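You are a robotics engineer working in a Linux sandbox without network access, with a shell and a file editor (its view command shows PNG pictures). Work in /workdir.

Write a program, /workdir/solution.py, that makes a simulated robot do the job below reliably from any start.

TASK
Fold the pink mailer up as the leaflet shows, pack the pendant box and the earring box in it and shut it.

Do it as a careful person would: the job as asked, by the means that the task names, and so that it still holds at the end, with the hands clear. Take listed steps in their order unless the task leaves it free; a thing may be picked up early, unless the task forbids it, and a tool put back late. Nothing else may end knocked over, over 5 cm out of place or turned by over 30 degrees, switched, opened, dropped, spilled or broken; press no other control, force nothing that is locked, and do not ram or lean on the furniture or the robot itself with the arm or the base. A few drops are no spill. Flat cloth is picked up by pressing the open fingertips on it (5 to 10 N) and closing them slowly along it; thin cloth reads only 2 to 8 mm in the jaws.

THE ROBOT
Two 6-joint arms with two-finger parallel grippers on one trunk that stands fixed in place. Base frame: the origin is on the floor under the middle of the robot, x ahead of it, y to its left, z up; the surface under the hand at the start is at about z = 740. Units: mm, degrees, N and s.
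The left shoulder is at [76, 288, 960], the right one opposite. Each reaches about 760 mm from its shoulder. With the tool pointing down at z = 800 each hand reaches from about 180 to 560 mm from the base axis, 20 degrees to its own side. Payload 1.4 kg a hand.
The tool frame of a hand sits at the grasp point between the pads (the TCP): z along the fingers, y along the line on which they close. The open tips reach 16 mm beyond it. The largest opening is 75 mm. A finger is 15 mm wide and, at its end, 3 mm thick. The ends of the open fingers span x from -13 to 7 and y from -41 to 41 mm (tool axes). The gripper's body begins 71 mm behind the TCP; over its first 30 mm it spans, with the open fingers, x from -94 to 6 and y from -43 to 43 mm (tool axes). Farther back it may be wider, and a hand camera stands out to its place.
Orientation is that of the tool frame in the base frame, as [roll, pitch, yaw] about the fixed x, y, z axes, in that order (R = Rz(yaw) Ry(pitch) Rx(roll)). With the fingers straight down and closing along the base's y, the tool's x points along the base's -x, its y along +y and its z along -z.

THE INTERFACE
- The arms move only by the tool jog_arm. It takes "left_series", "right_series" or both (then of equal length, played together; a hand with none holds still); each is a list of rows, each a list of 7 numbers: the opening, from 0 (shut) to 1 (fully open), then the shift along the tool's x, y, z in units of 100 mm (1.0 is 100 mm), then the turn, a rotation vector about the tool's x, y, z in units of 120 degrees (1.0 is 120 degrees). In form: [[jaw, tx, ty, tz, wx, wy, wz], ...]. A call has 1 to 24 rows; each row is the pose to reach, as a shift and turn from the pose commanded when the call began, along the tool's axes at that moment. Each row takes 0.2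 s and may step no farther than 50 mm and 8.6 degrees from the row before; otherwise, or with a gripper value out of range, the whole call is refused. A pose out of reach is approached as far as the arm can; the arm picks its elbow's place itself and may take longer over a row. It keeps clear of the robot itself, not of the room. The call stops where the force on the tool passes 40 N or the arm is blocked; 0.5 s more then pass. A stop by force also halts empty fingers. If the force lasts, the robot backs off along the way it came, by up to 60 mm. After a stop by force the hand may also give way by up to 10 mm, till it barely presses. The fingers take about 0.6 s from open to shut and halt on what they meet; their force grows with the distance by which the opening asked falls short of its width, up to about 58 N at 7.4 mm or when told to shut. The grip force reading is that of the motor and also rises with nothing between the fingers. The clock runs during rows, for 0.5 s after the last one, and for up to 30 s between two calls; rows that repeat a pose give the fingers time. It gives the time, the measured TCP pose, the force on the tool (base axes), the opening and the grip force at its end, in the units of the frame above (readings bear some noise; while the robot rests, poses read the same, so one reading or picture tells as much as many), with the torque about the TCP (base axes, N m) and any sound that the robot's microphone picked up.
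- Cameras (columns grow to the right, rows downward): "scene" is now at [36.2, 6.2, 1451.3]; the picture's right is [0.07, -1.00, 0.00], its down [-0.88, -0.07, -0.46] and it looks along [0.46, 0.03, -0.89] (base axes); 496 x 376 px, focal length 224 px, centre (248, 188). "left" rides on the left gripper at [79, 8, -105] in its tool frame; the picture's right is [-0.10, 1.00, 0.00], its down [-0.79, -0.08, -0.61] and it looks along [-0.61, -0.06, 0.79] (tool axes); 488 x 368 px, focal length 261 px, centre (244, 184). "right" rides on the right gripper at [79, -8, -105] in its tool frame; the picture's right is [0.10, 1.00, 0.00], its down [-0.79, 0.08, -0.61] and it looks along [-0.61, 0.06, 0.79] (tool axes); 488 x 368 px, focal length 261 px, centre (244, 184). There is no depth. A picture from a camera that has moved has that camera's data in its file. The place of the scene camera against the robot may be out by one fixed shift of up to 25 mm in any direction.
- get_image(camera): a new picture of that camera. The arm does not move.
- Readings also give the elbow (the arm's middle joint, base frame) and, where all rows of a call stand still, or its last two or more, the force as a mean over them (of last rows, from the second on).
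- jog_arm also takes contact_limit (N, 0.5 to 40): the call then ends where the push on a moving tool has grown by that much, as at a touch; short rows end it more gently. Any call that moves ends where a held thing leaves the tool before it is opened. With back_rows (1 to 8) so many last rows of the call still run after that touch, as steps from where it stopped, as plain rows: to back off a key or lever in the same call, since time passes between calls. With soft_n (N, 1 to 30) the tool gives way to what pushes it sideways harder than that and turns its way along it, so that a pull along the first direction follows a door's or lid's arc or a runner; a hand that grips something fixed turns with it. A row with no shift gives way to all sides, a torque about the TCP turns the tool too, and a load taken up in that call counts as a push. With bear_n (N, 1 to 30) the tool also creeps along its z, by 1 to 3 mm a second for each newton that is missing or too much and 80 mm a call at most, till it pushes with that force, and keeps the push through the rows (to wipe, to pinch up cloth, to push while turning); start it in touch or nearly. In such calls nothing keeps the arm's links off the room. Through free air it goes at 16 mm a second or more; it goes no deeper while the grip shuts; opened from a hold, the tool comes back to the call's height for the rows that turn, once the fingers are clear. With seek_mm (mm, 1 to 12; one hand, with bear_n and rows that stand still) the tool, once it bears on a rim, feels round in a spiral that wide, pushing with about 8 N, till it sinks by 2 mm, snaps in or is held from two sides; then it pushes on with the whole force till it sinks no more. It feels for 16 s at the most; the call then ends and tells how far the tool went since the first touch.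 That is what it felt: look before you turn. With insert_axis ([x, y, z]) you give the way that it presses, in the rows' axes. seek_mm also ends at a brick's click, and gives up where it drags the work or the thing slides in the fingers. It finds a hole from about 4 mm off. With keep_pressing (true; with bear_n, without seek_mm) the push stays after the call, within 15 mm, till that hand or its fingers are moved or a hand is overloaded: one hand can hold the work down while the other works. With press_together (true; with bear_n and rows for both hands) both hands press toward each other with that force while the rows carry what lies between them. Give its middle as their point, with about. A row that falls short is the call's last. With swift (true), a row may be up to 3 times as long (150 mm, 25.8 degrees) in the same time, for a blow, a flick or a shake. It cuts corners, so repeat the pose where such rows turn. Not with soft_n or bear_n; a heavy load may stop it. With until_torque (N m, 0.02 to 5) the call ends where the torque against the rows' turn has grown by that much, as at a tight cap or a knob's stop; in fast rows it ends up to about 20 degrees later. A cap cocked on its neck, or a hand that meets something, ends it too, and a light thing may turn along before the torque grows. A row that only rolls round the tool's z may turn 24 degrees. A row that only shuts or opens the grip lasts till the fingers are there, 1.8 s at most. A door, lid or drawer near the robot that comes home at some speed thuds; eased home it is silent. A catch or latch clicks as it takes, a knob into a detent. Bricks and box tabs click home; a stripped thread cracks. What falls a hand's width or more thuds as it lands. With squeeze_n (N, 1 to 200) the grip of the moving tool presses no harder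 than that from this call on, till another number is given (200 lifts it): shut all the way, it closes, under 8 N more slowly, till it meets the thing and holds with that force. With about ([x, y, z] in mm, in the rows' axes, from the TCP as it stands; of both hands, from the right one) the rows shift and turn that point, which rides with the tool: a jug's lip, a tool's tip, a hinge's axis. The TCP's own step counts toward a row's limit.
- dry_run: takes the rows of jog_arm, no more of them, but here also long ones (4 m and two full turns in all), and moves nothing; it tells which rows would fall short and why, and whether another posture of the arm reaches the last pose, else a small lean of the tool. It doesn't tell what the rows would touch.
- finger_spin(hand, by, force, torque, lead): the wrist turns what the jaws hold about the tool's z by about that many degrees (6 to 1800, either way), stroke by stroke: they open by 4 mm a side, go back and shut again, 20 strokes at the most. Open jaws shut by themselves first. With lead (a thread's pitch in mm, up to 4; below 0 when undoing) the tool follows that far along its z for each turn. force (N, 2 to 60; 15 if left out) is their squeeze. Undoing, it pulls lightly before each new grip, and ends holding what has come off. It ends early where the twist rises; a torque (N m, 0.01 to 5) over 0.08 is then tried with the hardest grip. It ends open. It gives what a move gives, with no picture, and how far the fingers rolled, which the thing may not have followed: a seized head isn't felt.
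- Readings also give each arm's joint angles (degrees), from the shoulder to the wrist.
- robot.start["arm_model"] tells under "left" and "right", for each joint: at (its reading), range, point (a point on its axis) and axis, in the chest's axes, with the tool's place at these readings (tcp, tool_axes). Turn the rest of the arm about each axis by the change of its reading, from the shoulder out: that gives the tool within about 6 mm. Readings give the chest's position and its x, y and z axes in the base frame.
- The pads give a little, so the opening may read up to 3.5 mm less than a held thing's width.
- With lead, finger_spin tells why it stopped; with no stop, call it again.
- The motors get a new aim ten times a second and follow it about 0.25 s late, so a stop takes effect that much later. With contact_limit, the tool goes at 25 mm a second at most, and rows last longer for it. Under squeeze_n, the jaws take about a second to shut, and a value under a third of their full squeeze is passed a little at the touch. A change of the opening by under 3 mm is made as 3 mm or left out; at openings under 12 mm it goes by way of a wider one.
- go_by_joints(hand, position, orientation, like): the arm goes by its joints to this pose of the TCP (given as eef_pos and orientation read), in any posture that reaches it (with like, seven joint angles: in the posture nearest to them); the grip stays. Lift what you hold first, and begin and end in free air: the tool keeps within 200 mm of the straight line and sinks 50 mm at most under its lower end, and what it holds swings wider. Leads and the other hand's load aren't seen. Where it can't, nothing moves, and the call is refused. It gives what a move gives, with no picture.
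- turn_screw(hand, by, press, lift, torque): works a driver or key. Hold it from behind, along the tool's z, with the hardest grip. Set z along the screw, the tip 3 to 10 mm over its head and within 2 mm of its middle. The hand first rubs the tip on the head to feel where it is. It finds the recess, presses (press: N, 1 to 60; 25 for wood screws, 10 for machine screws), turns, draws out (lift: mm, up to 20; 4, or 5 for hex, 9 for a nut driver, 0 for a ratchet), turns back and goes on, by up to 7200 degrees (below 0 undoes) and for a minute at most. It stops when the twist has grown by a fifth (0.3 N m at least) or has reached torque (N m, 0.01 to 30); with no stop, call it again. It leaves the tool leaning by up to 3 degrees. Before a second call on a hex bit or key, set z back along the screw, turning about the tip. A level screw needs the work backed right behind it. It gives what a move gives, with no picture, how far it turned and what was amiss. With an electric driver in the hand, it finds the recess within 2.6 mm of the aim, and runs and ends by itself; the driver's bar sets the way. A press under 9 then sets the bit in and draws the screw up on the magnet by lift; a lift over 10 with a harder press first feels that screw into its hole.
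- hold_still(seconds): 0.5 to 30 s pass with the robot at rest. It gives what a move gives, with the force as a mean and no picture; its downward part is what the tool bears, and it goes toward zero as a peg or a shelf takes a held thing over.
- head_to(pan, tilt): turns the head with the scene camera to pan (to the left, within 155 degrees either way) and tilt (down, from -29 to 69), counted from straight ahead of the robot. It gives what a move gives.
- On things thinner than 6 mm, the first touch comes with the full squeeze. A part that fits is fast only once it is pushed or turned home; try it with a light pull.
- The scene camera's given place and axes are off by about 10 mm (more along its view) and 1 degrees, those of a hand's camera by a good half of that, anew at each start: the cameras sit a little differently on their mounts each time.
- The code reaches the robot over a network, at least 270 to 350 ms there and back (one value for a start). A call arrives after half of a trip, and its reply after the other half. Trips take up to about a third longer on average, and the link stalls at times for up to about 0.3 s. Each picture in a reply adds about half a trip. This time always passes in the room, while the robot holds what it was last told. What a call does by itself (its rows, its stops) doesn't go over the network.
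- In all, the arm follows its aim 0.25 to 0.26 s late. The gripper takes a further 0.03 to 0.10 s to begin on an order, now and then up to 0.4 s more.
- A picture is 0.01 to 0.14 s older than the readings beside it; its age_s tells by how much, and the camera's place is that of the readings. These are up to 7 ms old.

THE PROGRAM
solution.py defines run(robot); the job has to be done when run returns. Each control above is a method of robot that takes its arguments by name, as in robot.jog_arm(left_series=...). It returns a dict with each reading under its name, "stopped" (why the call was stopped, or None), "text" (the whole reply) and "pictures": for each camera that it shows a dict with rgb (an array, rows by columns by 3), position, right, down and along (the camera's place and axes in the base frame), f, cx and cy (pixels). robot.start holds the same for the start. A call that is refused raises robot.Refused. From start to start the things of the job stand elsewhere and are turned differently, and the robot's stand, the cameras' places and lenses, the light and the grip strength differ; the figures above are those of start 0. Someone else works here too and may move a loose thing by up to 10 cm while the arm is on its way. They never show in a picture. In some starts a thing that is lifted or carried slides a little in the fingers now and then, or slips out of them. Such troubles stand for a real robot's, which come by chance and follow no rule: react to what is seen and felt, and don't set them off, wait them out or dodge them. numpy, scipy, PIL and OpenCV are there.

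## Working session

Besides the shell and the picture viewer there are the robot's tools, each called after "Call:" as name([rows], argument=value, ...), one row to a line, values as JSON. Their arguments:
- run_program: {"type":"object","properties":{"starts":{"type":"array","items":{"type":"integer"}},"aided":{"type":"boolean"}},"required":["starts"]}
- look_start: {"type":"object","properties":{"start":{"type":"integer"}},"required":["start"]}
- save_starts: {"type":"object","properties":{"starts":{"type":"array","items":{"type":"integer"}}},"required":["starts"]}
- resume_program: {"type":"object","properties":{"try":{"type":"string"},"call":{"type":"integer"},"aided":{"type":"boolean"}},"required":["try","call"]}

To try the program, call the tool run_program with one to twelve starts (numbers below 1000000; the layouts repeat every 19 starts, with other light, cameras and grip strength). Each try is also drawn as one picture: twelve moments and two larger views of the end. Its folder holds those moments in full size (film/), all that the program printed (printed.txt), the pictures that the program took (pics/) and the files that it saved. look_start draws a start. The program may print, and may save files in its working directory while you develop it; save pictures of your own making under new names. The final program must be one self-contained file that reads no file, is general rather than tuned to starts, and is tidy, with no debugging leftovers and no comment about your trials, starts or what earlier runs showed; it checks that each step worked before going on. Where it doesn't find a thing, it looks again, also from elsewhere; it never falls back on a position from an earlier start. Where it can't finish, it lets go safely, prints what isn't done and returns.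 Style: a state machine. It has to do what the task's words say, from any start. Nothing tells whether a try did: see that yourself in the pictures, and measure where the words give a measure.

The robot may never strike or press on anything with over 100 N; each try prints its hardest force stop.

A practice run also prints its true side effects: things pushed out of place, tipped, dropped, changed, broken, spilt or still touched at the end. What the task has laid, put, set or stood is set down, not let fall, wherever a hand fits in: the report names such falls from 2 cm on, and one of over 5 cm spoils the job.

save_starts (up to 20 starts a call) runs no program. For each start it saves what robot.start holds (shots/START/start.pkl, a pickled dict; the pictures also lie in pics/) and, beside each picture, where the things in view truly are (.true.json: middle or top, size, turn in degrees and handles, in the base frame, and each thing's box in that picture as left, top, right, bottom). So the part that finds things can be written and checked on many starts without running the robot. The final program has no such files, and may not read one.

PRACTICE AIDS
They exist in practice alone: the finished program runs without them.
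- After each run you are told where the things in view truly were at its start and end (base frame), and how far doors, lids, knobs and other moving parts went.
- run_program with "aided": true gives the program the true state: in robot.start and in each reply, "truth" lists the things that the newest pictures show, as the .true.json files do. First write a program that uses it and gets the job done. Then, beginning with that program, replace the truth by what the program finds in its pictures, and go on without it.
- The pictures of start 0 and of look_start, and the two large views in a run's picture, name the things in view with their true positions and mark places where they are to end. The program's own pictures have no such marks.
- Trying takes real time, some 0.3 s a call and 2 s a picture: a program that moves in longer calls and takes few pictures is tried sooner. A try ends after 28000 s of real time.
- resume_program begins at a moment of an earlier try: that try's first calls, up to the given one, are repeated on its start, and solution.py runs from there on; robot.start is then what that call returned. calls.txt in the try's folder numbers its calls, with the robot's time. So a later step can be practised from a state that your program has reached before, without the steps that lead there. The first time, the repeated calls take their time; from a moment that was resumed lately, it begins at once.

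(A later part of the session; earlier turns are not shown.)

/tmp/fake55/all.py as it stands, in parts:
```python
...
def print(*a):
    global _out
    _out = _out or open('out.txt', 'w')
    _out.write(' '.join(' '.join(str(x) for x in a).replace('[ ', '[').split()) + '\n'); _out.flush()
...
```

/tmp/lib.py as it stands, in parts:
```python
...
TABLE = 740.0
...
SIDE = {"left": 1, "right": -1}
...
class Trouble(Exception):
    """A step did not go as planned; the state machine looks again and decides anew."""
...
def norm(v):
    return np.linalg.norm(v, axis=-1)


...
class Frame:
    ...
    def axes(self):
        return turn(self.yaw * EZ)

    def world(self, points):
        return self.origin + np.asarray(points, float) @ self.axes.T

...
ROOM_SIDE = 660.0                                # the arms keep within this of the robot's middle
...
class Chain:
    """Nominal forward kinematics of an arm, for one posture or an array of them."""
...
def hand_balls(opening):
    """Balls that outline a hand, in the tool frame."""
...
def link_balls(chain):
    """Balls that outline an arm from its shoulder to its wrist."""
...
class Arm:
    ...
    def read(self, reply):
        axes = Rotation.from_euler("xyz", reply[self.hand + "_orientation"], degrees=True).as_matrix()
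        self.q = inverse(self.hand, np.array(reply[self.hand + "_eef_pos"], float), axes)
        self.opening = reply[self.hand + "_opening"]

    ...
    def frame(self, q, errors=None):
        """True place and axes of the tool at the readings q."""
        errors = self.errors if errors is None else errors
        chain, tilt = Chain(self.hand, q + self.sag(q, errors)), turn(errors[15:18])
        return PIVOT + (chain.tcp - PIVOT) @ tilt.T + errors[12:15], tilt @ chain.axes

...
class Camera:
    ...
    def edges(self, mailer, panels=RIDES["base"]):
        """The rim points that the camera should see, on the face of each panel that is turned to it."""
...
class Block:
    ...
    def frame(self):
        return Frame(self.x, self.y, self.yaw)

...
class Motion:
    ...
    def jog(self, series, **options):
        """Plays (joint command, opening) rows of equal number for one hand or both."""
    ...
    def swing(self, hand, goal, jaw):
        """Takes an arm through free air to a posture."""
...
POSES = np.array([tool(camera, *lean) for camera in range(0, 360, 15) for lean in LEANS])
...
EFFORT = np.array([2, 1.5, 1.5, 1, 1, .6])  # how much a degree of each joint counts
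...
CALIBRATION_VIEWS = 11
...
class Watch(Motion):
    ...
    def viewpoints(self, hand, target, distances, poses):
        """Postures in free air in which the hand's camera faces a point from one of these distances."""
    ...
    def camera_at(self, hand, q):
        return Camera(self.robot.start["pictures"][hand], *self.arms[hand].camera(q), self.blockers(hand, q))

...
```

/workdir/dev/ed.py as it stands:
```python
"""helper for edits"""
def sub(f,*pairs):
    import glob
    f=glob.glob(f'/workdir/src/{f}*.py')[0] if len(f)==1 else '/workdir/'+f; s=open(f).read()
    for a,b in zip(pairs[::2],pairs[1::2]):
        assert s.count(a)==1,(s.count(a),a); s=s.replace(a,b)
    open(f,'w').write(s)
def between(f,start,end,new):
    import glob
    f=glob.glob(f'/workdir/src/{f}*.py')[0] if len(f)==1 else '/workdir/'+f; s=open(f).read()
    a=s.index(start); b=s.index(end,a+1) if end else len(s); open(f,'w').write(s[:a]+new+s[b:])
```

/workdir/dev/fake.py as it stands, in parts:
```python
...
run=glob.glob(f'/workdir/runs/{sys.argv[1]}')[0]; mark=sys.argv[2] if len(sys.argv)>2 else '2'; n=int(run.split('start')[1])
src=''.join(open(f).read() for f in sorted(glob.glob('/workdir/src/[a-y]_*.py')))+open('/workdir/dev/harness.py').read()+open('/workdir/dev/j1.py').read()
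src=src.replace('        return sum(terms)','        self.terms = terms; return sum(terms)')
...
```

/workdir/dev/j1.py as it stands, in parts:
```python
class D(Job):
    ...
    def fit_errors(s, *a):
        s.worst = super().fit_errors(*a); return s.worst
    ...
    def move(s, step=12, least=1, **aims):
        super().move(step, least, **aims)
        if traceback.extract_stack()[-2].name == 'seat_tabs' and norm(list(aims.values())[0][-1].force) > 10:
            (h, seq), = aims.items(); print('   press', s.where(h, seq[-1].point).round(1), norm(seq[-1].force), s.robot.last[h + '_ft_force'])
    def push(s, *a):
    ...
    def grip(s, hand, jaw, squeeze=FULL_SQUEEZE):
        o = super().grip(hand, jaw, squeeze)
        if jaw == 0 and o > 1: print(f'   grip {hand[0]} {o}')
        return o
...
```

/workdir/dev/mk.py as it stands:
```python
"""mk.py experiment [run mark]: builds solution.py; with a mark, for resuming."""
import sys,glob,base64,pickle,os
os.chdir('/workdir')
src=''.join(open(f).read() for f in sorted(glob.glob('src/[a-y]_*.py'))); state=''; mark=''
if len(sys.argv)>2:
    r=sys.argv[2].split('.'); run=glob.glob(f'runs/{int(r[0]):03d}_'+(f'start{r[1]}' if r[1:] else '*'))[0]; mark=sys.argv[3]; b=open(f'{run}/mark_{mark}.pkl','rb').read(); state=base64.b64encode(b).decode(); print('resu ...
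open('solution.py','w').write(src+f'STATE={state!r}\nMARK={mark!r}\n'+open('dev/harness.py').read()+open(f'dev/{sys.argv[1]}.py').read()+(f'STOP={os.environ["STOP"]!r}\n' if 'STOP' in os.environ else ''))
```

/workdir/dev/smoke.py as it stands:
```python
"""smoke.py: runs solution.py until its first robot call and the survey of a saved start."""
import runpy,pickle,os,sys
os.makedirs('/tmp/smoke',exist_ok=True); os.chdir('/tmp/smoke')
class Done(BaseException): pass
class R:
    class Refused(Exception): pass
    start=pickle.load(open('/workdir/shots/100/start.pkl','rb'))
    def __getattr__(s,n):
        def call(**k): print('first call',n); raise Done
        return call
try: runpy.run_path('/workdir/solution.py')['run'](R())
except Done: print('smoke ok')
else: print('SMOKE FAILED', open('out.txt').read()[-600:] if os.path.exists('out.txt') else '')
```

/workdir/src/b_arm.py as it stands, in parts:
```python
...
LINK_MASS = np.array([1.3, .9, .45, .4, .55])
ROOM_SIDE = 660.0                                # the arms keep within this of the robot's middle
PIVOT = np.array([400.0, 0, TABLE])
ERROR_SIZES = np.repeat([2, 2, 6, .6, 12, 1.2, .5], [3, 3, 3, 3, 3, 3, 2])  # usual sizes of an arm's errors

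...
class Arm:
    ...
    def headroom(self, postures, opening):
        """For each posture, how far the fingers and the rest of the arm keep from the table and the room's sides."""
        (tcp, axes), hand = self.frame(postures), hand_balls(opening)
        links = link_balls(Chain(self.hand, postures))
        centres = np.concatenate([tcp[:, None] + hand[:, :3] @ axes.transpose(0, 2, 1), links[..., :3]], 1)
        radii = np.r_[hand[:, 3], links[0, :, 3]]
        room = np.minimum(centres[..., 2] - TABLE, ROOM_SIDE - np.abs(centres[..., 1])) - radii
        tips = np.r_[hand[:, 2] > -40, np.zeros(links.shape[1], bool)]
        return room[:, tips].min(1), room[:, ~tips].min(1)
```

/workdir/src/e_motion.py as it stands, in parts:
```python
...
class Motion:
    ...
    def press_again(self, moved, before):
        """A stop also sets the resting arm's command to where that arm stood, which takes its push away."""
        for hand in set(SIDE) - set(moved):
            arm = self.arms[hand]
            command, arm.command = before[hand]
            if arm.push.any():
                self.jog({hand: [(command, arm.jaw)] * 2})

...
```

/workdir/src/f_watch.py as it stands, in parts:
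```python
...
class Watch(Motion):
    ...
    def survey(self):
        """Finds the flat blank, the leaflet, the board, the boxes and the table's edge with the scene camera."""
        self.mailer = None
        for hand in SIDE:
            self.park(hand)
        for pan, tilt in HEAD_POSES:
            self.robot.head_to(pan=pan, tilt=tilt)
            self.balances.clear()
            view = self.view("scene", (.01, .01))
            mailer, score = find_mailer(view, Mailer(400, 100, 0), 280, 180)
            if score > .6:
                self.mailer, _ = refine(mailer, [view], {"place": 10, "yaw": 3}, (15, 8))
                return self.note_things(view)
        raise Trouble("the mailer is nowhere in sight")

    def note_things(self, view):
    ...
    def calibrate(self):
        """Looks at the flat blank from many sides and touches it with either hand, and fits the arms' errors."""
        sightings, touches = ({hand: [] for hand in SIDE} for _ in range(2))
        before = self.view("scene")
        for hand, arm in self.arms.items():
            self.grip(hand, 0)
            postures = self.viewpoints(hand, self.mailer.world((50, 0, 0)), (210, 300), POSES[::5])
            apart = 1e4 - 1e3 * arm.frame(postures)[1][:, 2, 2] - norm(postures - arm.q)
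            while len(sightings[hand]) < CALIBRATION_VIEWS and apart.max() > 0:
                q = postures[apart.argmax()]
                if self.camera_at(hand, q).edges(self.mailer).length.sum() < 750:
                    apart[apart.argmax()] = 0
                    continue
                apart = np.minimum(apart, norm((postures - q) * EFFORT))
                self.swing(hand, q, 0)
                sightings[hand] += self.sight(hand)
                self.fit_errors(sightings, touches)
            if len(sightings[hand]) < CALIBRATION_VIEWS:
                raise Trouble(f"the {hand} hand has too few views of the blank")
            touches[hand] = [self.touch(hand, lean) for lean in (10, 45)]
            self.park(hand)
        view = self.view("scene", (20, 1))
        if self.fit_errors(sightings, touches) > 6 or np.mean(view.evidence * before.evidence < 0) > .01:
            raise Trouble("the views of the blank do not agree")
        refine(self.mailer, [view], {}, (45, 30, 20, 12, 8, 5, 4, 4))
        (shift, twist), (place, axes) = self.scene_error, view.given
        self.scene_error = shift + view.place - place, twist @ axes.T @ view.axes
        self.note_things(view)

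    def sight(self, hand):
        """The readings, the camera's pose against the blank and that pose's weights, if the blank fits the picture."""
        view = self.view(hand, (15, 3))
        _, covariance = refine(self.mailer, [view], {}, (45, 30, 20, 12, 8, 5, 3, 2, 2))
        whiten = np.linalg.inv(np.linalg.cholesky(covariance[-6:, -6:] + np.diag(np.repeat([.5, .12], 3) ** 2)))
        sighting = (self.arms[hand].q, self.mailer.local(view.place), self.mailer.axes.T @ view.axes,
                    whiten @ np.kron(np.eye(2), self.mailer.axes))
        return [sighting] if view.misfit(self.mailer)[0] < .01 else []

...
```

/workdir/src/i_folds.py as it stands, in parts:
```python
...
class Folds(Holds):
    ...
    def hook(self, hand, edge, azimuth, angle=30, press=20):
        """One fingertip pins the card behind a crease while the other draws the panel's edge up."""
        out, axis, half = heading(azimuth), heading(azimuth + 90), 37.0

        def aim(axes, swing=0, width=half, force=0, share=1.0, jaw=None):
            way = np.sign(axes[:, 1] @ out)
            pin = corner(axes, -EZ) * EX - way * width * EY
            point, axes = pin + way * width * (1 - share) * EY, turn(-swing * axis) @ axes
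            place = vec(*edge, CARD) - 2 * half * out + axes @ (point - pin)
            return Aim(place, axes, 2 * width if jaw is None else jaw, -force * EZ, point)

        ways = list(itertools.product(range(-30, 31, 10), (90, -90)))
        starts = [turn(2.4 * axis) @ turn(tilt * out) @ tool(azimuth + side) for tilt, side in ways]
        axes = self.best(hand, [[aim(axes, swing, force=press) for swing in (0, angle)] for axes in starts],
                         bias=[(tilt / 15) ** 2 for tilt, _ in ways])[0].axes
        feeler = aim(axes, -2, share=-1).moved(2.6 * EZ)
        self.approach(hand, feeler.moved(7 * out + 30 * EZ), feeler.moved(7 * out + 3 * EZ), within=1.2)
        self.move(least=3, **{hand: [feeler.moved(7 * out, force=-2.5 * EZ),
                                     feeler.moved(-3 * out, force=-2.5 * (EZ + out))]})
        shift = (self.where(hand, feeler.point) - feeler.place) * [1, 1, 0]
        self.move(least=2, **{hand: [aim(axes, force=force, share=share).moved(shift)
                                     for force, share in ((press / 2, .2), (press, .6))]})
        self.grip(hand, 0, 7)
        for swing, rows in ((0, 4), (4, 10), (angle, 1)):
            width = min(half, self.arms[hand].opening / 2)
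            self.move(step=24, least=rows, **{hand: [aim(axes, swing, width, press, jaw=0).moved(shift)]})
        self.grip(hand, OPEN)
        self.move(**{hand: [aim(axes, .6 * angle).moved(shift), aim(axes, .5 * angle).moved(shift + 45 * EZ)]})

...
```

```bash
cd /workdir && cat src/h_holds.py; sed -n 56,306p src/i_folds.py
```

```text
# ---------------------------------------------------------------- holding and moving the mailer

def side_wall(side):
    return [f"{side} {name}" for name in ("outer wall", "wall top", "inner wall")]


def ears(side):
    return [f"{side} back ear", f"{side} front ear"]


WALL_MIDDLE = 84.5       # Y of the middle of a rolled side wall
WALL_TOP = 66.0
DOUBLE_WALL = (6, 13.5)  # what the jaws read on a side wall that is latched


@dataclass
class Hold:
    hand: str
    kind: str            # "pin", "clasp", "wall" or "rim"
    force: np.ndarray
    way_out: np.ndarray
    place: np.ndarray = None  # where the fingers have come to rest on the mailer


class Holds(Strokes):
    """Ways in which one hand keeps the mailer still for the other, and in which the mailer is moved."""

    def __init__(self, robot):
        super().__init__(robot)
        self.holds = {}

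    def holding(self, hand):
        return self.holds[hand].kind if hand in self.holds else None

    def bear_down(self, hand, aim, kind, force, way_out):
        self.holds[hand] = Hold(hand, kind, force, way_out)
        self.move(least=3, **{hand: [aim.pushing(-3 * EZ), aim.pushing(force)]})
        self.holds[hand].place = self.where(hand)

    def slipped(self, hand):
        hold = self.holds.get(hand)
        return bool(hold) and hold.kind != "pin" and (hold.place is None or norm(self.where(hand) - hold.place) > 10)

    def release(self, hand):
        """Lets go of the mailer, if this hand holds it."""
        hold = self.holds.pop(hand, None)
        if hold:
            aim = self.now(hand)
            self.move(least=3, **{hand: [aim.pushing(hold.force / 6), aim]})
            if hold.kind != "pin":
                self.grip(hand, 25)
            self.move(**{hand: [aim.moved(hold.way_out, jaw=self.arms[hand].jaw)]})

    def clear(self, *hands):
        for hand in hands:
            self.release(hand)
            self.park(hand)

    def pin(self, hand, places, stroke, wall, most):
        """Presses the flat card on the table with shut fingers, clear of the other hand's stroke and the wall's swing.

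        Of the places, those near the wall hold best, and those near the table's edge do not hold at all.
        """
        self.park(OTHER[hand])
        poses = POSES[::2][POSES[::2, 2, 2] < -cos(47)]
        levers = [.25 * abs(x - PANELS[wall].hinge[0]) + 5 * lacking(self.mailer.x + x - self.front_edge, 60)
                  for x, _ in places]
        options = [[Aim(vec(*place, CARD), axes, 0, -20 * EZ, corner(axes, -EZ))] for place in places for axes in poses]
        card = [standing(self.mailer.folded({wall: angle}))[::2]
                for angle in np.arange(most, self.mailer.folds[wall], -9)]
        others = np.r_[self.swept(OTHER[hand], stroke), np.concatenate(card) - [0, 0, 0, 20]]
        bias = np.add.outer(levers, 16 * (1 + poses[:, 2, 2])).ravel()
        aim = self.best(hand, options, others=others, bias=bias)[0].slack()
        self.approach(hand, aim.moved(25 * EZ), aim.moved(3 * EZ))
        self.bear_down(hand, aim, "pin", -20 * EZ, 25 * EZ)

    def clasp(self, hand):
        """Draws the half-raised front wall upright between the jaws, and presses its foot on the table."""
        s, options = SIDE[hand], []
        for y, lean in itertools.product((25, 35, 45), (25, 30, 35, 40)):
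            axes = turn(-3 * EY) @ tool(90 * s, lean, 90 * s)
            options.append([Aim(vec(x, s * y, CARD), axes, jaw,
                                point=corner(axes, -EZ) * EX + np.sign(axes[0, 1]) * jaw / 2 * EY)
                            for x, jaw in ((-48, 66), (-51, 3))])
        middle = balls(self.mailer.world(sheet(vec(-100, 0, 60), 200 * EX, 200 * EZ, 20)), -10)
        wide, shut = self.best(hand, options, ["front wall"], middle)
        self.approach(hand, wide.moved(70 * EZ), wide.moved(5 * EZ))
        self.move(least=3, **{hand: [wide.pushing(-4 * EZ)]})
        self.move(step=2.5, **{hand: [shut.pushing(-4 * EZ)]})
        self.grip(hand, 0, 40)
        self.bear_down(hand, replace(shut, jaw=0), "clasp", -16 * EZ, 70 * EZ)

    def take_wall(self, hand):
        """Grips the latched side wall on the hand's own side, and presses it on the table."""
        options = [[Aim(vec(x, SIDE[hand] * WALL_MIDDLE, 40), tool(camera, lean, 180), 30, -12 * EZ)]
                   for x in (-20, -10, 0) for lean in (10, 20, 30, 40) for camera in (180, 0)]
        aim = self.best(hand, options, side_wall(hand) + ears(hand))[0].slack()
        self.approach(hand, aim.drawn_back(45))
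        self.move(**{hand: [aim]})
        self.settle(hand, 1.5)
        if not DOUBLE_WALL[0] < self.grip(hand, 0) < DOUBLE_WALL[1]:
            raise Trouble(f"the {hand} hand has missed its wall")
        self.bear_down(hand, replace(aim, jaw=0), "wall", -12 * EZ, 70 * EZ)

    def take_rim(self, hand):
        """Sets the slightly open jaws on the outer edge of a side wall, out of the lid's way."""
        s, jaw, force, options = SIDE[hand], 10, vec(0, -3 * SIDE[hand], -16), []
        for lean, x in itertools.product((52, 58), (-15, 0)):
            axes = tool(180, lean, 90 * s)
            options.append([Aim(vec(x, s * (89.5 - jaw * cos(lean)), WALL_TOP), axes, jaw, force,
                                vec(2, np.sign(axes[2, 1]) * jaw / 2, 0))])
        aim = self.best(hand, options, PANELS)[0].slack()
        self.approach(hand, aim.moved((0, 22 * s, 10)), aim.moved((0, 10 * s, 4)), within=1.2)
        self.move(step=4, least=3, **{hand: [aim.moved((0, -3 * s, 4))]})
        self.bear_down(hand, aim.moved(-3 * s * EY), "rim", force, vec(0, 30 * s, 30))

    # -- moving the mailer

    def gap(self, mailer, names=("leaflet", *SIZES)):
        """How far the mailer keeps from these things."""
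        card = cKDTree(mailer.outline()[:, :3])
        things = [thing for name, thing in self.things.items() if name in names]
        return min([(card.query(thing[:, :3])[0] - thing[:, 3]).min() for thing in things] + [100])

    def course(self, goal):
        """Poses by which the mailer gets to `goal`, turning early or late so as to keep off the other things."""
        start, end = np.array([[m.x, m.y, wrap(m.yaw)] for m in (self.mailer, goal)])
        share = np.linspace(0, 1, 9)[1:, None]
        courses = [[Mailer(*pose, self.mailer.folds) for pose in start + (end - start) * share ** np.array(haste)]
                   for haste in ((1, 1, 1), (1, 1, 2), (1, 1, .6), (2, .7, 2), (.7, 2, 2))]
        return max(courses, key=lambda course: min(15, *map(self.gap, course)))

    def carry(self, goal, clamp=5, press=3):
        """Clamps the mailer between both hands, by a flat edge or a wall on either side, and slides it on the table."""
        course = self.course(goal)
        edges = {"back ear": (78, 135), "inner wall": (0, WALL_END), "front ear": (-78, 135)}
        flat = [(x, y) for name, (x, y) in edges.items()
                if all(self.mailer.place(f"{side} {name}", (x, s * y, 0))[2] < 2 for side, s in SIDE.items())]
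        aims = self.clamping(flat, 11, course) if flat else self.clamping([(-10, WALL_MIDDLE + 5)], 35, course)

        def both(make):
            return {hand: make(aims[hand], s) for hand, s in SIDE.items()}

        def along(aim, s):
            path = [self.carried(aim.pushing((0, -s * clamp, -press)), pose) for pose in course]
            way = path[-1].place - aim.place
            return [a.pushing(a.force + .9 * press * way / max(norm(way), 20)) for a in path]

        for hand, s in SIDE.items():
            self.travel(hand, aims[hand].moved((0, 12 * s, 30)))
        self.glance("right")
        self.move(step=6, **both(lambda a, s: [a.moved(12 * s * EY, force=-press * EZ)]))
        self.move(step=3, least=4, **both(lambda a, s: [a.pushing((0, -s * f, -press)) for f in (3, clamp + 1)]))
        paths = both(along)
        self.move(step=8, **{hand: path[:-1] for hand, path in paths.items()})
        self.insist(25, 5, 8, **{hand: path[-1] for hand, path in paths.items()})
        self.mailer = course[-1]
        self.move(step=8, least=3, **both(lambda a, s: [a.moved(12 * s * EY, force=-EZ), a.moved((0, 24 * s, 8)),
                                                        a.moved((0, 28 * s, 50))]))

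    def clamping(self, spots, lean, course):
        """For each hand, the aim at the pair of edges by which both can best follow the course."""
        choices = []
        for spot, hand in itertools.product(spots, SIDE):
            s, tilts = SIDE[hand], np.arange(0, 45, 5)
            aims = [Aim(vec(spot[0], s * (spot[1] + 1.5), 0), turn(-tilt * EY) @ tool(180, lean, 90 * s),
                        point=(7.5 * min(1, tilt / 10), 0, 0)) for tilt in tilts]
            costs = .06 * tilts
            for ridden in zip(*([aim.moved(14 * s * EY), self.carried(aim, course[3]), self.carried(aim, course[-1])]
                                for aim in aims)):
                postures = np.array([self.posture(hand, aim) for aim in ridden])
                costs = costs + self.cost(hand, postures, 0, 0 * EZ, Mailer(0, 0, 0), PANELS, ROBOT_BODY)
                costs[joint_margin(postures) < 3] = np.inf
            choices.append((costs.min(), aims[costs.argmin()]))
        left, right = min(zip(choices[::2], choices[1::2]), key=lambda pair: pair[0][0] + pair[1][0])
        self.accept("left", [left[0]])
        self.accept("right", [right[0]])
        return {"left": left[1], "right": right[1]}

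    def drag(self, hand, goal):
        """Lifts the mailer a little with the hand that grips it, and sets it down at `goal`."""
        aim, course = self.now(hand), self.course(goal)
        self.move(least=3, **{hand: [aim, aim.moved(10 * EZ)]})
        self.move(**{hand: [self.carried(aim.moved(10 * EZ), pose) for pose in course[1::2]]})
        self.mailer = course[-1]
        self.move(least=3, **{hand: [aim, aim.pushing(self.holds[hand].force)]})


                aim = self.riding(aims[3], name, aims[3].folds, folds)
                aims.append(replace(aim, jaw=0, axes=aim.axes @ turn(twist * angle / 90 * EY),
                                    force=share * force * self.mailer.folded(folds).frames[name][0][:, 2]))
            options.append(aims)
        aims = self.best(hand, options, [name])
        self.pin(OTHER[hand], pins, aims[2::2], wall, 100)
        self.approach(hand, aims[0].moved(25 * EZ), aims[0].moved(5 * EZ), within=1.2)
        self.move(least=4, **{hand: [aims[0].moved(-3 * EZ, force=-1.5 * EZ)]})
        shift = (self.where(hand, aims[0].point) - aims[0].place) * EZ
        self.move(least=2, **{hand: [aims[0].moved(shift + 2 * EZ)]})
        self.settle(hand, 1)
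        self.move(step=4, least=2, **{hand: [aim.moved(shift) for aim in aims[1:4]]})
        self.grip(hand, 0, squeeze)
        self.move(step=10, **{hand: aims[4:]})
        self.move(least=3, **{hand: [replace(aims[-1], jaw=40), aims[-1].drawn_back(50, jaw=40)]})

    # -- the back and front walls

    def lift_back_wall(self):
        self.lift("left", "left lid wing", (180, 131.3), depth=25, wall="back wall", force=2, squeeze=5,
                  grips=itertools.product((-35, -25, -15, -5), (30, 45, 60, 75)),
                  pins=list(itertools.product((-45, -30, -15), (-45, -20, 0))))

    def lift_front_wall(self):
        self.lift("right", "right front ear", (-104, -130), depth=35, wall="front wall", force=4, squeeze=20,
                  grips=itertools.product((-10, 0, 10, 20), (-30, -45, -60, -75)),
                  pins=list(itertools.product((-5, 5), (45, 20, 0))))

    def push_back_wall(self, hand, deep):
        """Pushes the back wall and lid over from behind; `deep`, so far that the wall stays upright afterwards."""
        s, start = SIDE[hand], self.mailer.folds["back wall"]

        def mark(angle, folds=None):
            x = np.interp(angle, (63, 75, 95, 115), (170, 150, 128, 109))
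            y = np.interp(angle, (63, 95, 115), (65, 42, 25))
            moment = np.interp(angle, (130, 150, 165), (140, 800, 950))
            return self.mark_on("back wall", angle, (x, s * y), moment, folds=folds)

        angles = list(np.linspace(start + 15, 130, max(2, int((135 - start) / 17))))
        angles += [145, 158, 168] if deep else [140]
        marks = [mark(start).ahead()] + [mark(angle) for angle in angles]
        splayed = {f"{side} back ear": -42 for side in SIDE} if deep else {}
        out = [mark(angle, splayed) for angle in ((135, 112, 100) if deep else (115, 95, 78))]
        touched = ["lid", "back wall", f"{hand} lid wing", f"{hand} back ear"]
        aims = self.plan(hand, marks + out[:2] + [out[2].ahead(25)], touched)
        aims, out = aims[:-3], aims[-3:]
        self.pin(OTHER[hand], [(x, -s * y) for x, y in ((-10, 143), (10, 143))] + [(0, -s * 180)] * (not deep),
                 aims, "back wall", angles[-1] + 3)
        self.approach(hand, aims[0], within=2.5)
        self.move(step=7, **{hand: aims[1:-2]})
        deepest = aims[-1].moved(5 * marks[-1].mailer.frames["back wall"][0][:, 0])
        for _ in range(3):
            self.move(step=5, **{hand: [aims[-2], deepest]})
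            if not deep or (self.where(hand, deepest.point) - aims[-1].place)[2] < 5:
                break
            self.move(least=12, **{hand: [deepest]})
            self.move(step=8, **{hand: [aims[-4].pushing(2 * marks[-4].way)]})
        self.move(**{hand: [aim.slack() for aim in aims[-2:-1] + out]})

    def nudge_back_wall(self, hand):
        """Sets the back wall upright again, so that its ear lies within the side wall."""
        point = (104, SIDE[hand] * 62)
        marks = [self.mark_on("back wall", min(self.mailer.folds["back wall"], 88), point).ahead(12),
                 replace(self.mark_on("back wall", 96, point), force=2.5)]
        self.push(hand, marks, ["back wall", f"{hand} back ear"], 0)

    def fold_ear(self, hand, ear):
        start, point = self.mailer.folds[ear], (75 if "back" in ear else -82, SIDE[hand] * 124)
        angles = np.linspace(start + 15, 166, int((166 - start) / 17))
        marks = [self.mark_on(ear, start, point).ahead()] + [self.mark_on(ear, angle, point, 45) for angle in angles]
        self.push(hand, marks, [ear], np.sum(angles < 92))

    def open_wing(self, hand):
        """Pushes a lid wing back flat, out of the way of the ear and the side wall."""
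        wing = f"{hand} lid wing"
        start, point = self.mailer.folds[wing], (182, SIDE[hand] * 120)
        marks = [self.mark_on(wing, angle, point, 70, way=-1) for angle in (start, start - 15, -15, -35, -50)]
        self.push(hand, [marks[0].ahead()] + marks[1:], [wing], 1)

    # -- the side walls

    def on_side_wall(self, side, x, outer, rolled, radius, lean, out, jaw, force, finger):
        """An aim with the inner face of one finger on the inner wall, `radius` mm from its crease."""
        s, folds = SIDE[side], dict(zip(side_wall(side), (outer, rolled / 2, rolled / 2)))
        axes, shift = self.mailer.folded(folds).frames[f"{side} inner wall"]
        return Aim(shift + axes @ vec(x, s * (INNER_HINGE + radius), 0), turn(-s * out * EX) @ tool(180, lean, 180),
                   jaw, force * axes[:, 2], vec(2, finger * s * jaw / 2, 0), folds)

    def raise_side_wall(self, hand):
        """While the other hand lifts the mailer a little, slips a finger under the side wall, and then raises it."""
        other, options = OTHER[hand], []
        stages = (12, 22, 0, 52), (30, 24, .3, 50), (50, 24, .6, 44), (70, 24, 1, 36), (90, 26, 1, 30), (90, 55, 1, 26)
        for x, lean in itertools.product((-10, 0), (20, 26, 32, 38)):
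            under = self.on_side_wall(hand, x, 0, 0, 46, 0, 52, 44, 0, 1).moved(8 * EZ)
            options.append([under.moved(28 * SIDE[hand] * EY), under]
                           + [self.on_side_wall(hand, x, outer, rolled, 44, share * lean, out, 26, .8, 1)
                              for outer, rolled, share, out in stages])
        aims = self.best(hand, options, side_wall(hand) + ears(hand))
        self.approach(hand, aims[0].moved(20 * EZ), aims[0])
        held = self.now(other)
        self.move(least=3, **{other: [held, held.moved(22 * EZ)]})
        self.settle(other, 2)
        self.move(step=8, **{hand: aims[1:2]})
        self.move(least=3, **{other: [held, held.pushing(self.holds[other].force)]})
        self.move(step=10, **{hand: aims[2:]})
        self.move(**{hand: [aim.slack() for aim in (aims[-2], aims[-3], aims[-3].drawn_back(45))]})

    def roll_side_wall(self, hand, from_above):
        """Rolls the inner wall over the ears between the open jaws, unless it lies there, and squeezes it in."""
        s, names, options = SIDE[hand], side_wall(hand), []
        outer, top, inner = (self.mailer.folds[name] for name in names)
        rolled, done = min(top + inner, 50), dict.fromkeys(names, 90)
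        stages = ((min(outer, 70) - 12, rolled, 20, 0), (min(outer, 70) + 10, rolled, 20, .8), (90, rolled + 12, 15, 1),
                  (90, 65, 8, 1.7), (90, 90, 0, 2), (90, 112, 0, 2), (90, 135, 0, 2))
        for x, lean in itertools.product((-10, 0, 8), (24, 30, 36, 42)):
            astride = Aim(vec(x, s * WALL_MIDDLE, 32), tool(180, lean, 180), 70, point=2 * EX, folds=done)
            rolling = [self.on_side_wall(hand, x, a, b, 42, lean, out, 74, force, -1) for a, b, out, force in stages]
            low = replace(astride, place=vec(x, s * WALL_MIDDLE, 18), jaw=56, point=0 * EX, force=-15 * EZ)
            options.append(([astride.drawn_back(65)] if from_above else rolling) + [astride, low])
        *aims, low = self.best(hand, options, names + ears(hand))
        low = low.slack()
        self.approach(hand, aims[0], within=3)
        self.move(step=7, **{hand: aims[1:]})
        self.grip(hand, 0, 16)
        self.grip(hand, 56)
        self.move(step=5, **{hand: [low]})
        if DOUBLE_WALL[0] < self.grip(hand, 0) < DOUBLE_WALL[1]:
            return self.seat_tabs(hand, replace(low, jaw=0), from_above)
        self.grip(hand, 70)
        self.move(**{hand: [low.drawn_back(75, jaw=70)]})

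    def seat_tabs(self, hand, aim, stays):
        """The jaws hold the tabs over their slots. With the squeeze eased they slide down, and drag the tabs in.

        If they are not both in by then, and the wall stays rolled by itself, a press on its top drives them home.
        """
        clicks = self.clicks
        for squeeze, force in ((5, 21), (8, 26), (11, 30)):
            down = aim.moved(-8 * EZ, force=-force * EZ)
            self.grip(hand, 0, squeeze)
            self.move(least=8, **{hand: [down, down]})
            self.move(least=3, **{hand: [down.slack()]})
            if self.clicks >= clicks + 2:
                break
            self.grip(hand, 16)
            self.move(least=2, **{hand: [aim.moved(3 * EZ, jaw=16)]})
            self.grip(hand, 0)
        self.grip(hand, 30)
        self.move(**{hand: [aim.drawn_back(75, jaw=30)]})
        if self.clicks < clicks + 2 and (stays or self.clicks > clicks):
            top = Aim(vec(0, aim.place[1], WALL_TOP + 1), aim.axes, 3, point=corner(aim.axes, -EZ) * EX)
            self.move(least=3, **{hand: [top.moved(14 * EZ)]})
            self.settle(hand, 1.5)
            self.move(least=3, **{hand: [top.pushing(-3 * EZ), top.pushing(-16 * EZ)]})
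            self.move(least=3, **{hand: [top, top.moved(15 * EZ)]})

    # -- the lid

    def fold_tuck_flap(self, hand):
        """Grips the tuck flap from the side, and folds it over while it pulls the lid back against it."""
        s, name, depth, options = SIDE[hand], "tuck flap", 26, []
        axes, shift = self.mailer.frames[name]
        start = np.array([self.mailer.folds["lid"], self.mailer.folds[name]])
        stages = [(*(start + share * ((-33, 138) - start)), 4.5 * min(1, .3 + 1.5 * share))
                  for share in np.linspace(0, 1, 10)[1:]] + [(-20, 95, 1.5), (-10, 62, 0)]
        for skew, flip in itertools.product((0, 8, 16, 24, 32), (1, -1)):
            y, z = flip * EZ, vec(-sin(skew), -s * cos(skew), 0)
            aim = Aim(shift + axes @ vec(TUCK_HINGE + 33, s * (72.8 - depth), CARD / 2),
                      axes @ np.column_stack([np.cross(y, z), y, z]), 30)
            options.append([aim.drawn_back(depth + 20), aim] + [
                replace(self.riding(aim, name, {}, {"lid": lid, name: tuck}), jaw=0,
                        force=-force * self.mailer.folded({"lid": lid}).frames["lid"][0][:, 2])
                for lid, tuck, force in stages])
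        aims = self.best(hand, options, [name, "lid", f"{hand} lid wing"])
        self.approach(hand, aims[0])
        self.move(step=8, **{hand: aims[1:2]})
        self.grip(hand, 0)
        self.move(**{hand: aims[2:]})
        self.move(least=3, **{hand: [replace(aims[-1], jaw=30), aims[-1].drawn_back(depth + 25, jaw=30)]})

    def fold_wing(self, hand):
        """Folds a lid wing over with one finger, and then pinches it flat on the lid to set its crease."""
        s, wing, options = SIDE[hand], f"{hand} lid wing", []
        start, lid = min(self.mailer.folds[wing], 60), self.mailer.folds["lid"]
        stages = [(start - 28, 0, 0), (start, 0, 0)]
        stages += [(angle, 1.8 + .4 * (angle > 100), np.interp(angle, (42, 125), (7, -2)))
                   for angle in np.linspace(start + 20, 125, 6)]
        for lean, camera, spin in itertools.product((38, 46, 54, 62, 70, 78), (-90, 90), (0, -15, 15)):
            axes, aims = turn(spin * s * EZ) @ tool(camera, lean, 90 * s), []
            for angle, force, give in stages:
                mark = self.mark_on(wing, angle, (167, s * (WING_HINGE + 40)), folds={"lid": lid + give})
                jaw = 74 if angle < 120 else 66
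                point = vec(2, -np.sign(axes[0, 1]) * (jaw / 2 + np.interp(angle, (0, 60, 110), (6, 2, 0))), 0)
                aims.append(Aim(mark.place, axes, jaw, force * mark.way, point))
            pinch = Aim(self.mailer.place("lid", (166, s * 46, 4)), tool(camera, lean, 90 * s), 50, point=2 * EX)
            options.append(aims + [pinch, replace(pinch, jaw=6)])
        aims = self.best(hand, options, [wing, "lid"])[:-1]
        self.approach(hand, aims[0], within=2.5)
        self.drive(hand, aims[1:6])
        self.drive(hand, aims[6:])
        self.grip(hand, 0, 20)
        self.move(least=2, **{hand: [replace(aims[-1], jaw=0)]})
        self.grip(hand, 66)
        self.move(step=8, **{hand: [aim.slack() for aim in aims[-2:-5:-1] + [aims[-4].drawn_back(50)]]})

    def press_lid(self, hand, angle, force):
        start, point = self.mailer.folds["lid"], (205, SIDE[hand] * 10)
        angles = np.linspace(min(start + 13, angle - 3), angle, 4)
        marks = [self.mark_on("lid", start, point).ahead(12)] + [self.mark_on("lid", a, point, 190) for a in angles]
        return self.push(hand, marks[:-1] + [replace(marks[-1], force=force)], ["lid", "tuck flap"], 1)

    def spanning(self, y, axes, lid, tuck, behind, ahead, press, push):
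        """An aim with one fingertip on the lid and the other on the tuck flap, so many mm from their crease."""
        folds = {"lid": lid, "tuck flap": tuck}
        mailer = self.mailer.folded(folds)
        back = mailer.place("lid", (TUCK_HINGE - behind, y, 0))
        front = mailer.place("tuck flap", (TUCK_HINGE + ahead, y, 0))
        slope = turn(-atan2(back[2] - front[2], back[0] - front[0]) * EY)
        force, axes = mailer.frames["lid"][0] @ vec(-push, 0, press), slope @ axes
        return Aim((back + front) / 2, axes, norm(back - front), force, corner(axes, slope @ -EZ) * EX, folds)

    def by_one_finger(self, aim, finger, name, folds, point, force=0):
        """The aim with only its front finger (-1) or its rear one (1) on a panel, at a point of the flat blank."""
        axes, shift = self.mailer.folded(folds).frames[name]
        tip = aim.point + finger * np.sign(aim.axes[0, 1]) * aim.jaw / 2 * EY
        return Aim(shift + axes @ point, aim.axes, aim.jaw, force * axes[:, 2], tip, folds)

    def tuck_in(self, hand):
        """Spans the lid and the tuck flap with the jaws, bends the flap in and lowers it behind the front wall."""
        s, lid, tuck, options = SIDE[hand], self.mailer.folds["lid"], self.mailer.folds["tuck flap"], []
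        level = max(lid + 8, 84 - tuck / 2)
        stages = [(level, tuck + 5, 35, 43, 1, .5), (level - 2, 86, 34, 39, 1, 3), (47, 106, 33, 36, .3, 3.5),
                  (46, 122, 32, 33, .3, 3.5), (58, 122, 32, 32, 1.2, 3), (70, 122, 30, 30, 1.6, 1.5)]
        for camera, lean, y in itertools.product((90, -90), (0, 12, 24, 36), (0, 20 * s)):
            aims = [self.spanning(y, tool(camera, lean, 90 * s), *stage) for stage in stages]
            onto = [replace(self.by_one_finger(aims[0], -1, "tuck flap", {"lid": angle}, (TUCK_HINGE + 43, y, 0)),
                            folds={}) for angle in (lid - 12, lid)]
            down = [self.by_one_finger(replace(aims[-1], jaw=jaw, axes=turn(back * EY) @ aims[-1].axes), 1, "lid",
                                       {"lid": angle, "tuck flap": 90}, (TUCK_HINGE - 30, y, 0), force)
                    for jaw, back, angle, force in ((46, 10, 72, 2), (60, 25, 76, 2.5), (60, 25, 90, 5))]
            options.append(onto + aims + down)
        aims = self.best(hand, options, ["lid", "tuck flap", "front wall"])
        self.approach(hand, aims[0])
        self.move(step=6, **{hand: aims[1:3]})
        self.grip(hand, aims[2].jaw, 15)
        for aim in aims[3:6]:
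            self.insist(12, 3, 3, **{hand: aim})
        self.move(step=3, least=5, **{hand: aims[6:]})
        self.move(step=8, least=3, **{hand: [aims[-1].slack(), aims[-1].slack().moved(45 * EZ)]})
```

```bash
cd /workdir && cat > /tmp/e1.py <<'E'
exec(open('/workdir/dev/ed.py').read())
sub('b', '''ROOM_SIDE = 660.0                                # the arms keep within this of the robot's middle
''', '''ROOM_SIDE = 660.0                                # the arms keep within this of the robot's middle
ROOT_RADIUS = 72.0                               # of the housing on which an arm turns
''',
'''        """For each posture, how far the fingers and the rest of the arm keep from the table and the room's sides."""
        (tcp, axes), hand = self.frame(postures), hand_balls(opening)
        links = link_balls(Chain(self.hand, postures))
        centres = np.concatenate([tcp[:, None] + hand[:, :3] @ axes.transpose(0, 2, 1), links[..., :3]], 1)
        radii = np.r_[hand[:, 3], links[0, :, 3]]
        room = np.minimum(centres[..., 2] - TABLE, ROOM_SIDE - np.abs(centres[..., 1])) - radii
        tips = np.r_[hand[:, 2] > -40, np.zeros(links.shape[1], bool)]
        return room[:, tips].min(1), room[:, ~tips].min(1)
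''',
'''        """For each posture, how far the fingers and the rest keep from the table, the room's sides and the root."""
        (tcp, axes), hand, chain = self.frame(postures), hand_balls(opening), Chain(self.hand, postures)
        parts, links = tcp[:, None] + hand[:, :3] @ axes.transpose(0, 2, 1), link_balls(chain)
        centres, radii = np.concatenate([parts, links[..., :3]], 1), np.r_[hand[:, 3], links[0, :, 3]]
        room = np.minimum(centres[..., 2] - TABLE, ROOM_SIDE - np.abs(centres[..., 1])) - radii
        from_root = norm(parts - chain.root[:, None]) - hand[:, 3] - ROOT_RADIUS
        tips = np.r_[hand[:, 2] > -40, np.zeros(links.shape[1], bool)]
        return room[:, tips].min(1), np.c_[room[:, ~tips], from_root].min(1)
''')
sub('e', '''                self.jog({hand: [(command, arm.jaw)] * 2})''',
'''                self.jog({hand: [(q, arm.jaw) for q in np.linspace(arm.command, command, 5)[1:]]})''')
sub('f', '''        for hand, arm in self.arms.items():
            self.grip(hand, 0)
            postures = self.viewpoints(hand, self.mailer.world((50, 0, 0)), (210, 300), POSES[::5])
            apart = 1e4 - 1e3 * arm.frame(postures)[1][:, 2, 2] - norm(postures - arm.q)
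            while len(sightings[hand]) < CALIBRATION_VIEWS and apart.max() > 0:
                q = postures[apart.argmax()]
                if self.camera_at(hand, q).edges(self.mailer).length.sum() < 750:
                    apart[apart.argmax()] = 0
                    continue
                apart = np.minimum(apart, norm((postures - q) * EFFORT))
                self.swing(hand, q, 0)
                sightings[hand] += self.sight(hand)
                self.fit_errors(sightings, touches)
            if len(sightings[hand]) < CALIBRATION_VIEWS:
                raise Trouble(f"the {hand} hand has too few views of the blank")
''', '''        for hand in SIDE:
            self.grip(hand, 0)
            for q in itertools.islice(self.varied_viewpoints(hand), 3 * CALIBRATION_VIEWS):
                with suppress(Trouble):
                    self.swing(hand, q, 0)
                    sightings[hand] += self.sight(hand)
                    self.fit_errors(sightings, touches)
                if len(sightings[hand]) == CALIBRATION_VIEWS:
                    break
            else:
                raise Trouble(f"the {hand} hand has too few views of the blank")
''',
'''    def sight(self, hand):
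''', '''    def varied_viewpoints(self, hand):
        """Postures in which the camera sees much of the blank, each as unlike the earlier ones as can be."""
        arm, postures = self.arms[hand], self.viewpoints(hand, self.mailer.world((50, 0, 0)), (210, 300), POSES[::5])
        apart = 1e4 - 1e3 * arm.frame(postures)[1][:, 2, 2] - norm(postures - arm.q)
        while apart.max() > 0:
            q = postures[apart.argmax()]
            if self.camera_at(hand, q).edges(self.mailer).length.sum() < 750:
                apart[apart.argmax()] = 0
            else:
                apart = np.minimum(apart, norm((postures - q) * EFFORT))
                yield q

    def sight(self, hand):
''')
sub('i', '((0, 4), (4, 10), (angle, 1))', '((0, 4), (4, 10), (angle, 7))', 'self.move(step=24, least=rows,', 'self.move(least=rows, step=24,')
sub('i', 'self.move(least=rows, step=24,', 'self.move(step=24, least=rows,')
E
python3 /tmp/e1.py && python3 - <<'E'
p='/workdir/dev/j1.py'; s=open(p).read()
s=s.replace("""        super().move(step, least, **aims)
""","""        super().move(step, least, **aims)
        if traceback.extract_stack()[-2].name == 'hook' and norm(list(aims.values())[0][-1].force) > 15: print('   hookF', round(norm(np.array(s.robot.last['left_ft_force']))), s.arms['left'].opening)
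""")
open(p,'w').write(s)
E
diff -r old/src_136 src | grep -c '^[<>]'; STOP='crease the back' python3 dev/mk.py j1 && python3 dev/smoke.py; grep -h -A6 "hook the" runs/13[4-6]*/out.txt | grep -o " \(lw\|rfe\)=[0-9()]*" | sort | uniq -c | sort -k2 | tr '\n' ';'
```

```text
53
first call jog_arm
smoke ok
      1  lw=10;      3  lw=11;      3  lw=13;      6  lw=14;      1  lw=16;      4  lw=20;      7  lw=21;     22  lw=22;      3  lw=23;      1  lw=23(19);      1  lw=25;      1  lw=25(22);      2  lw=6;      2  lw=7;      1  lw=9;      1  rfe=10;      1  rfe=12;      1  rfe=13;      2  rfe=15;      5  rfe=16;      4  rfe=17;      3  rfe=18;      1  rfe=19;      2  rfe=21;      6  rfe=22;      1  rfe=23;      1  rfe=3;      1  rfe=6;
```

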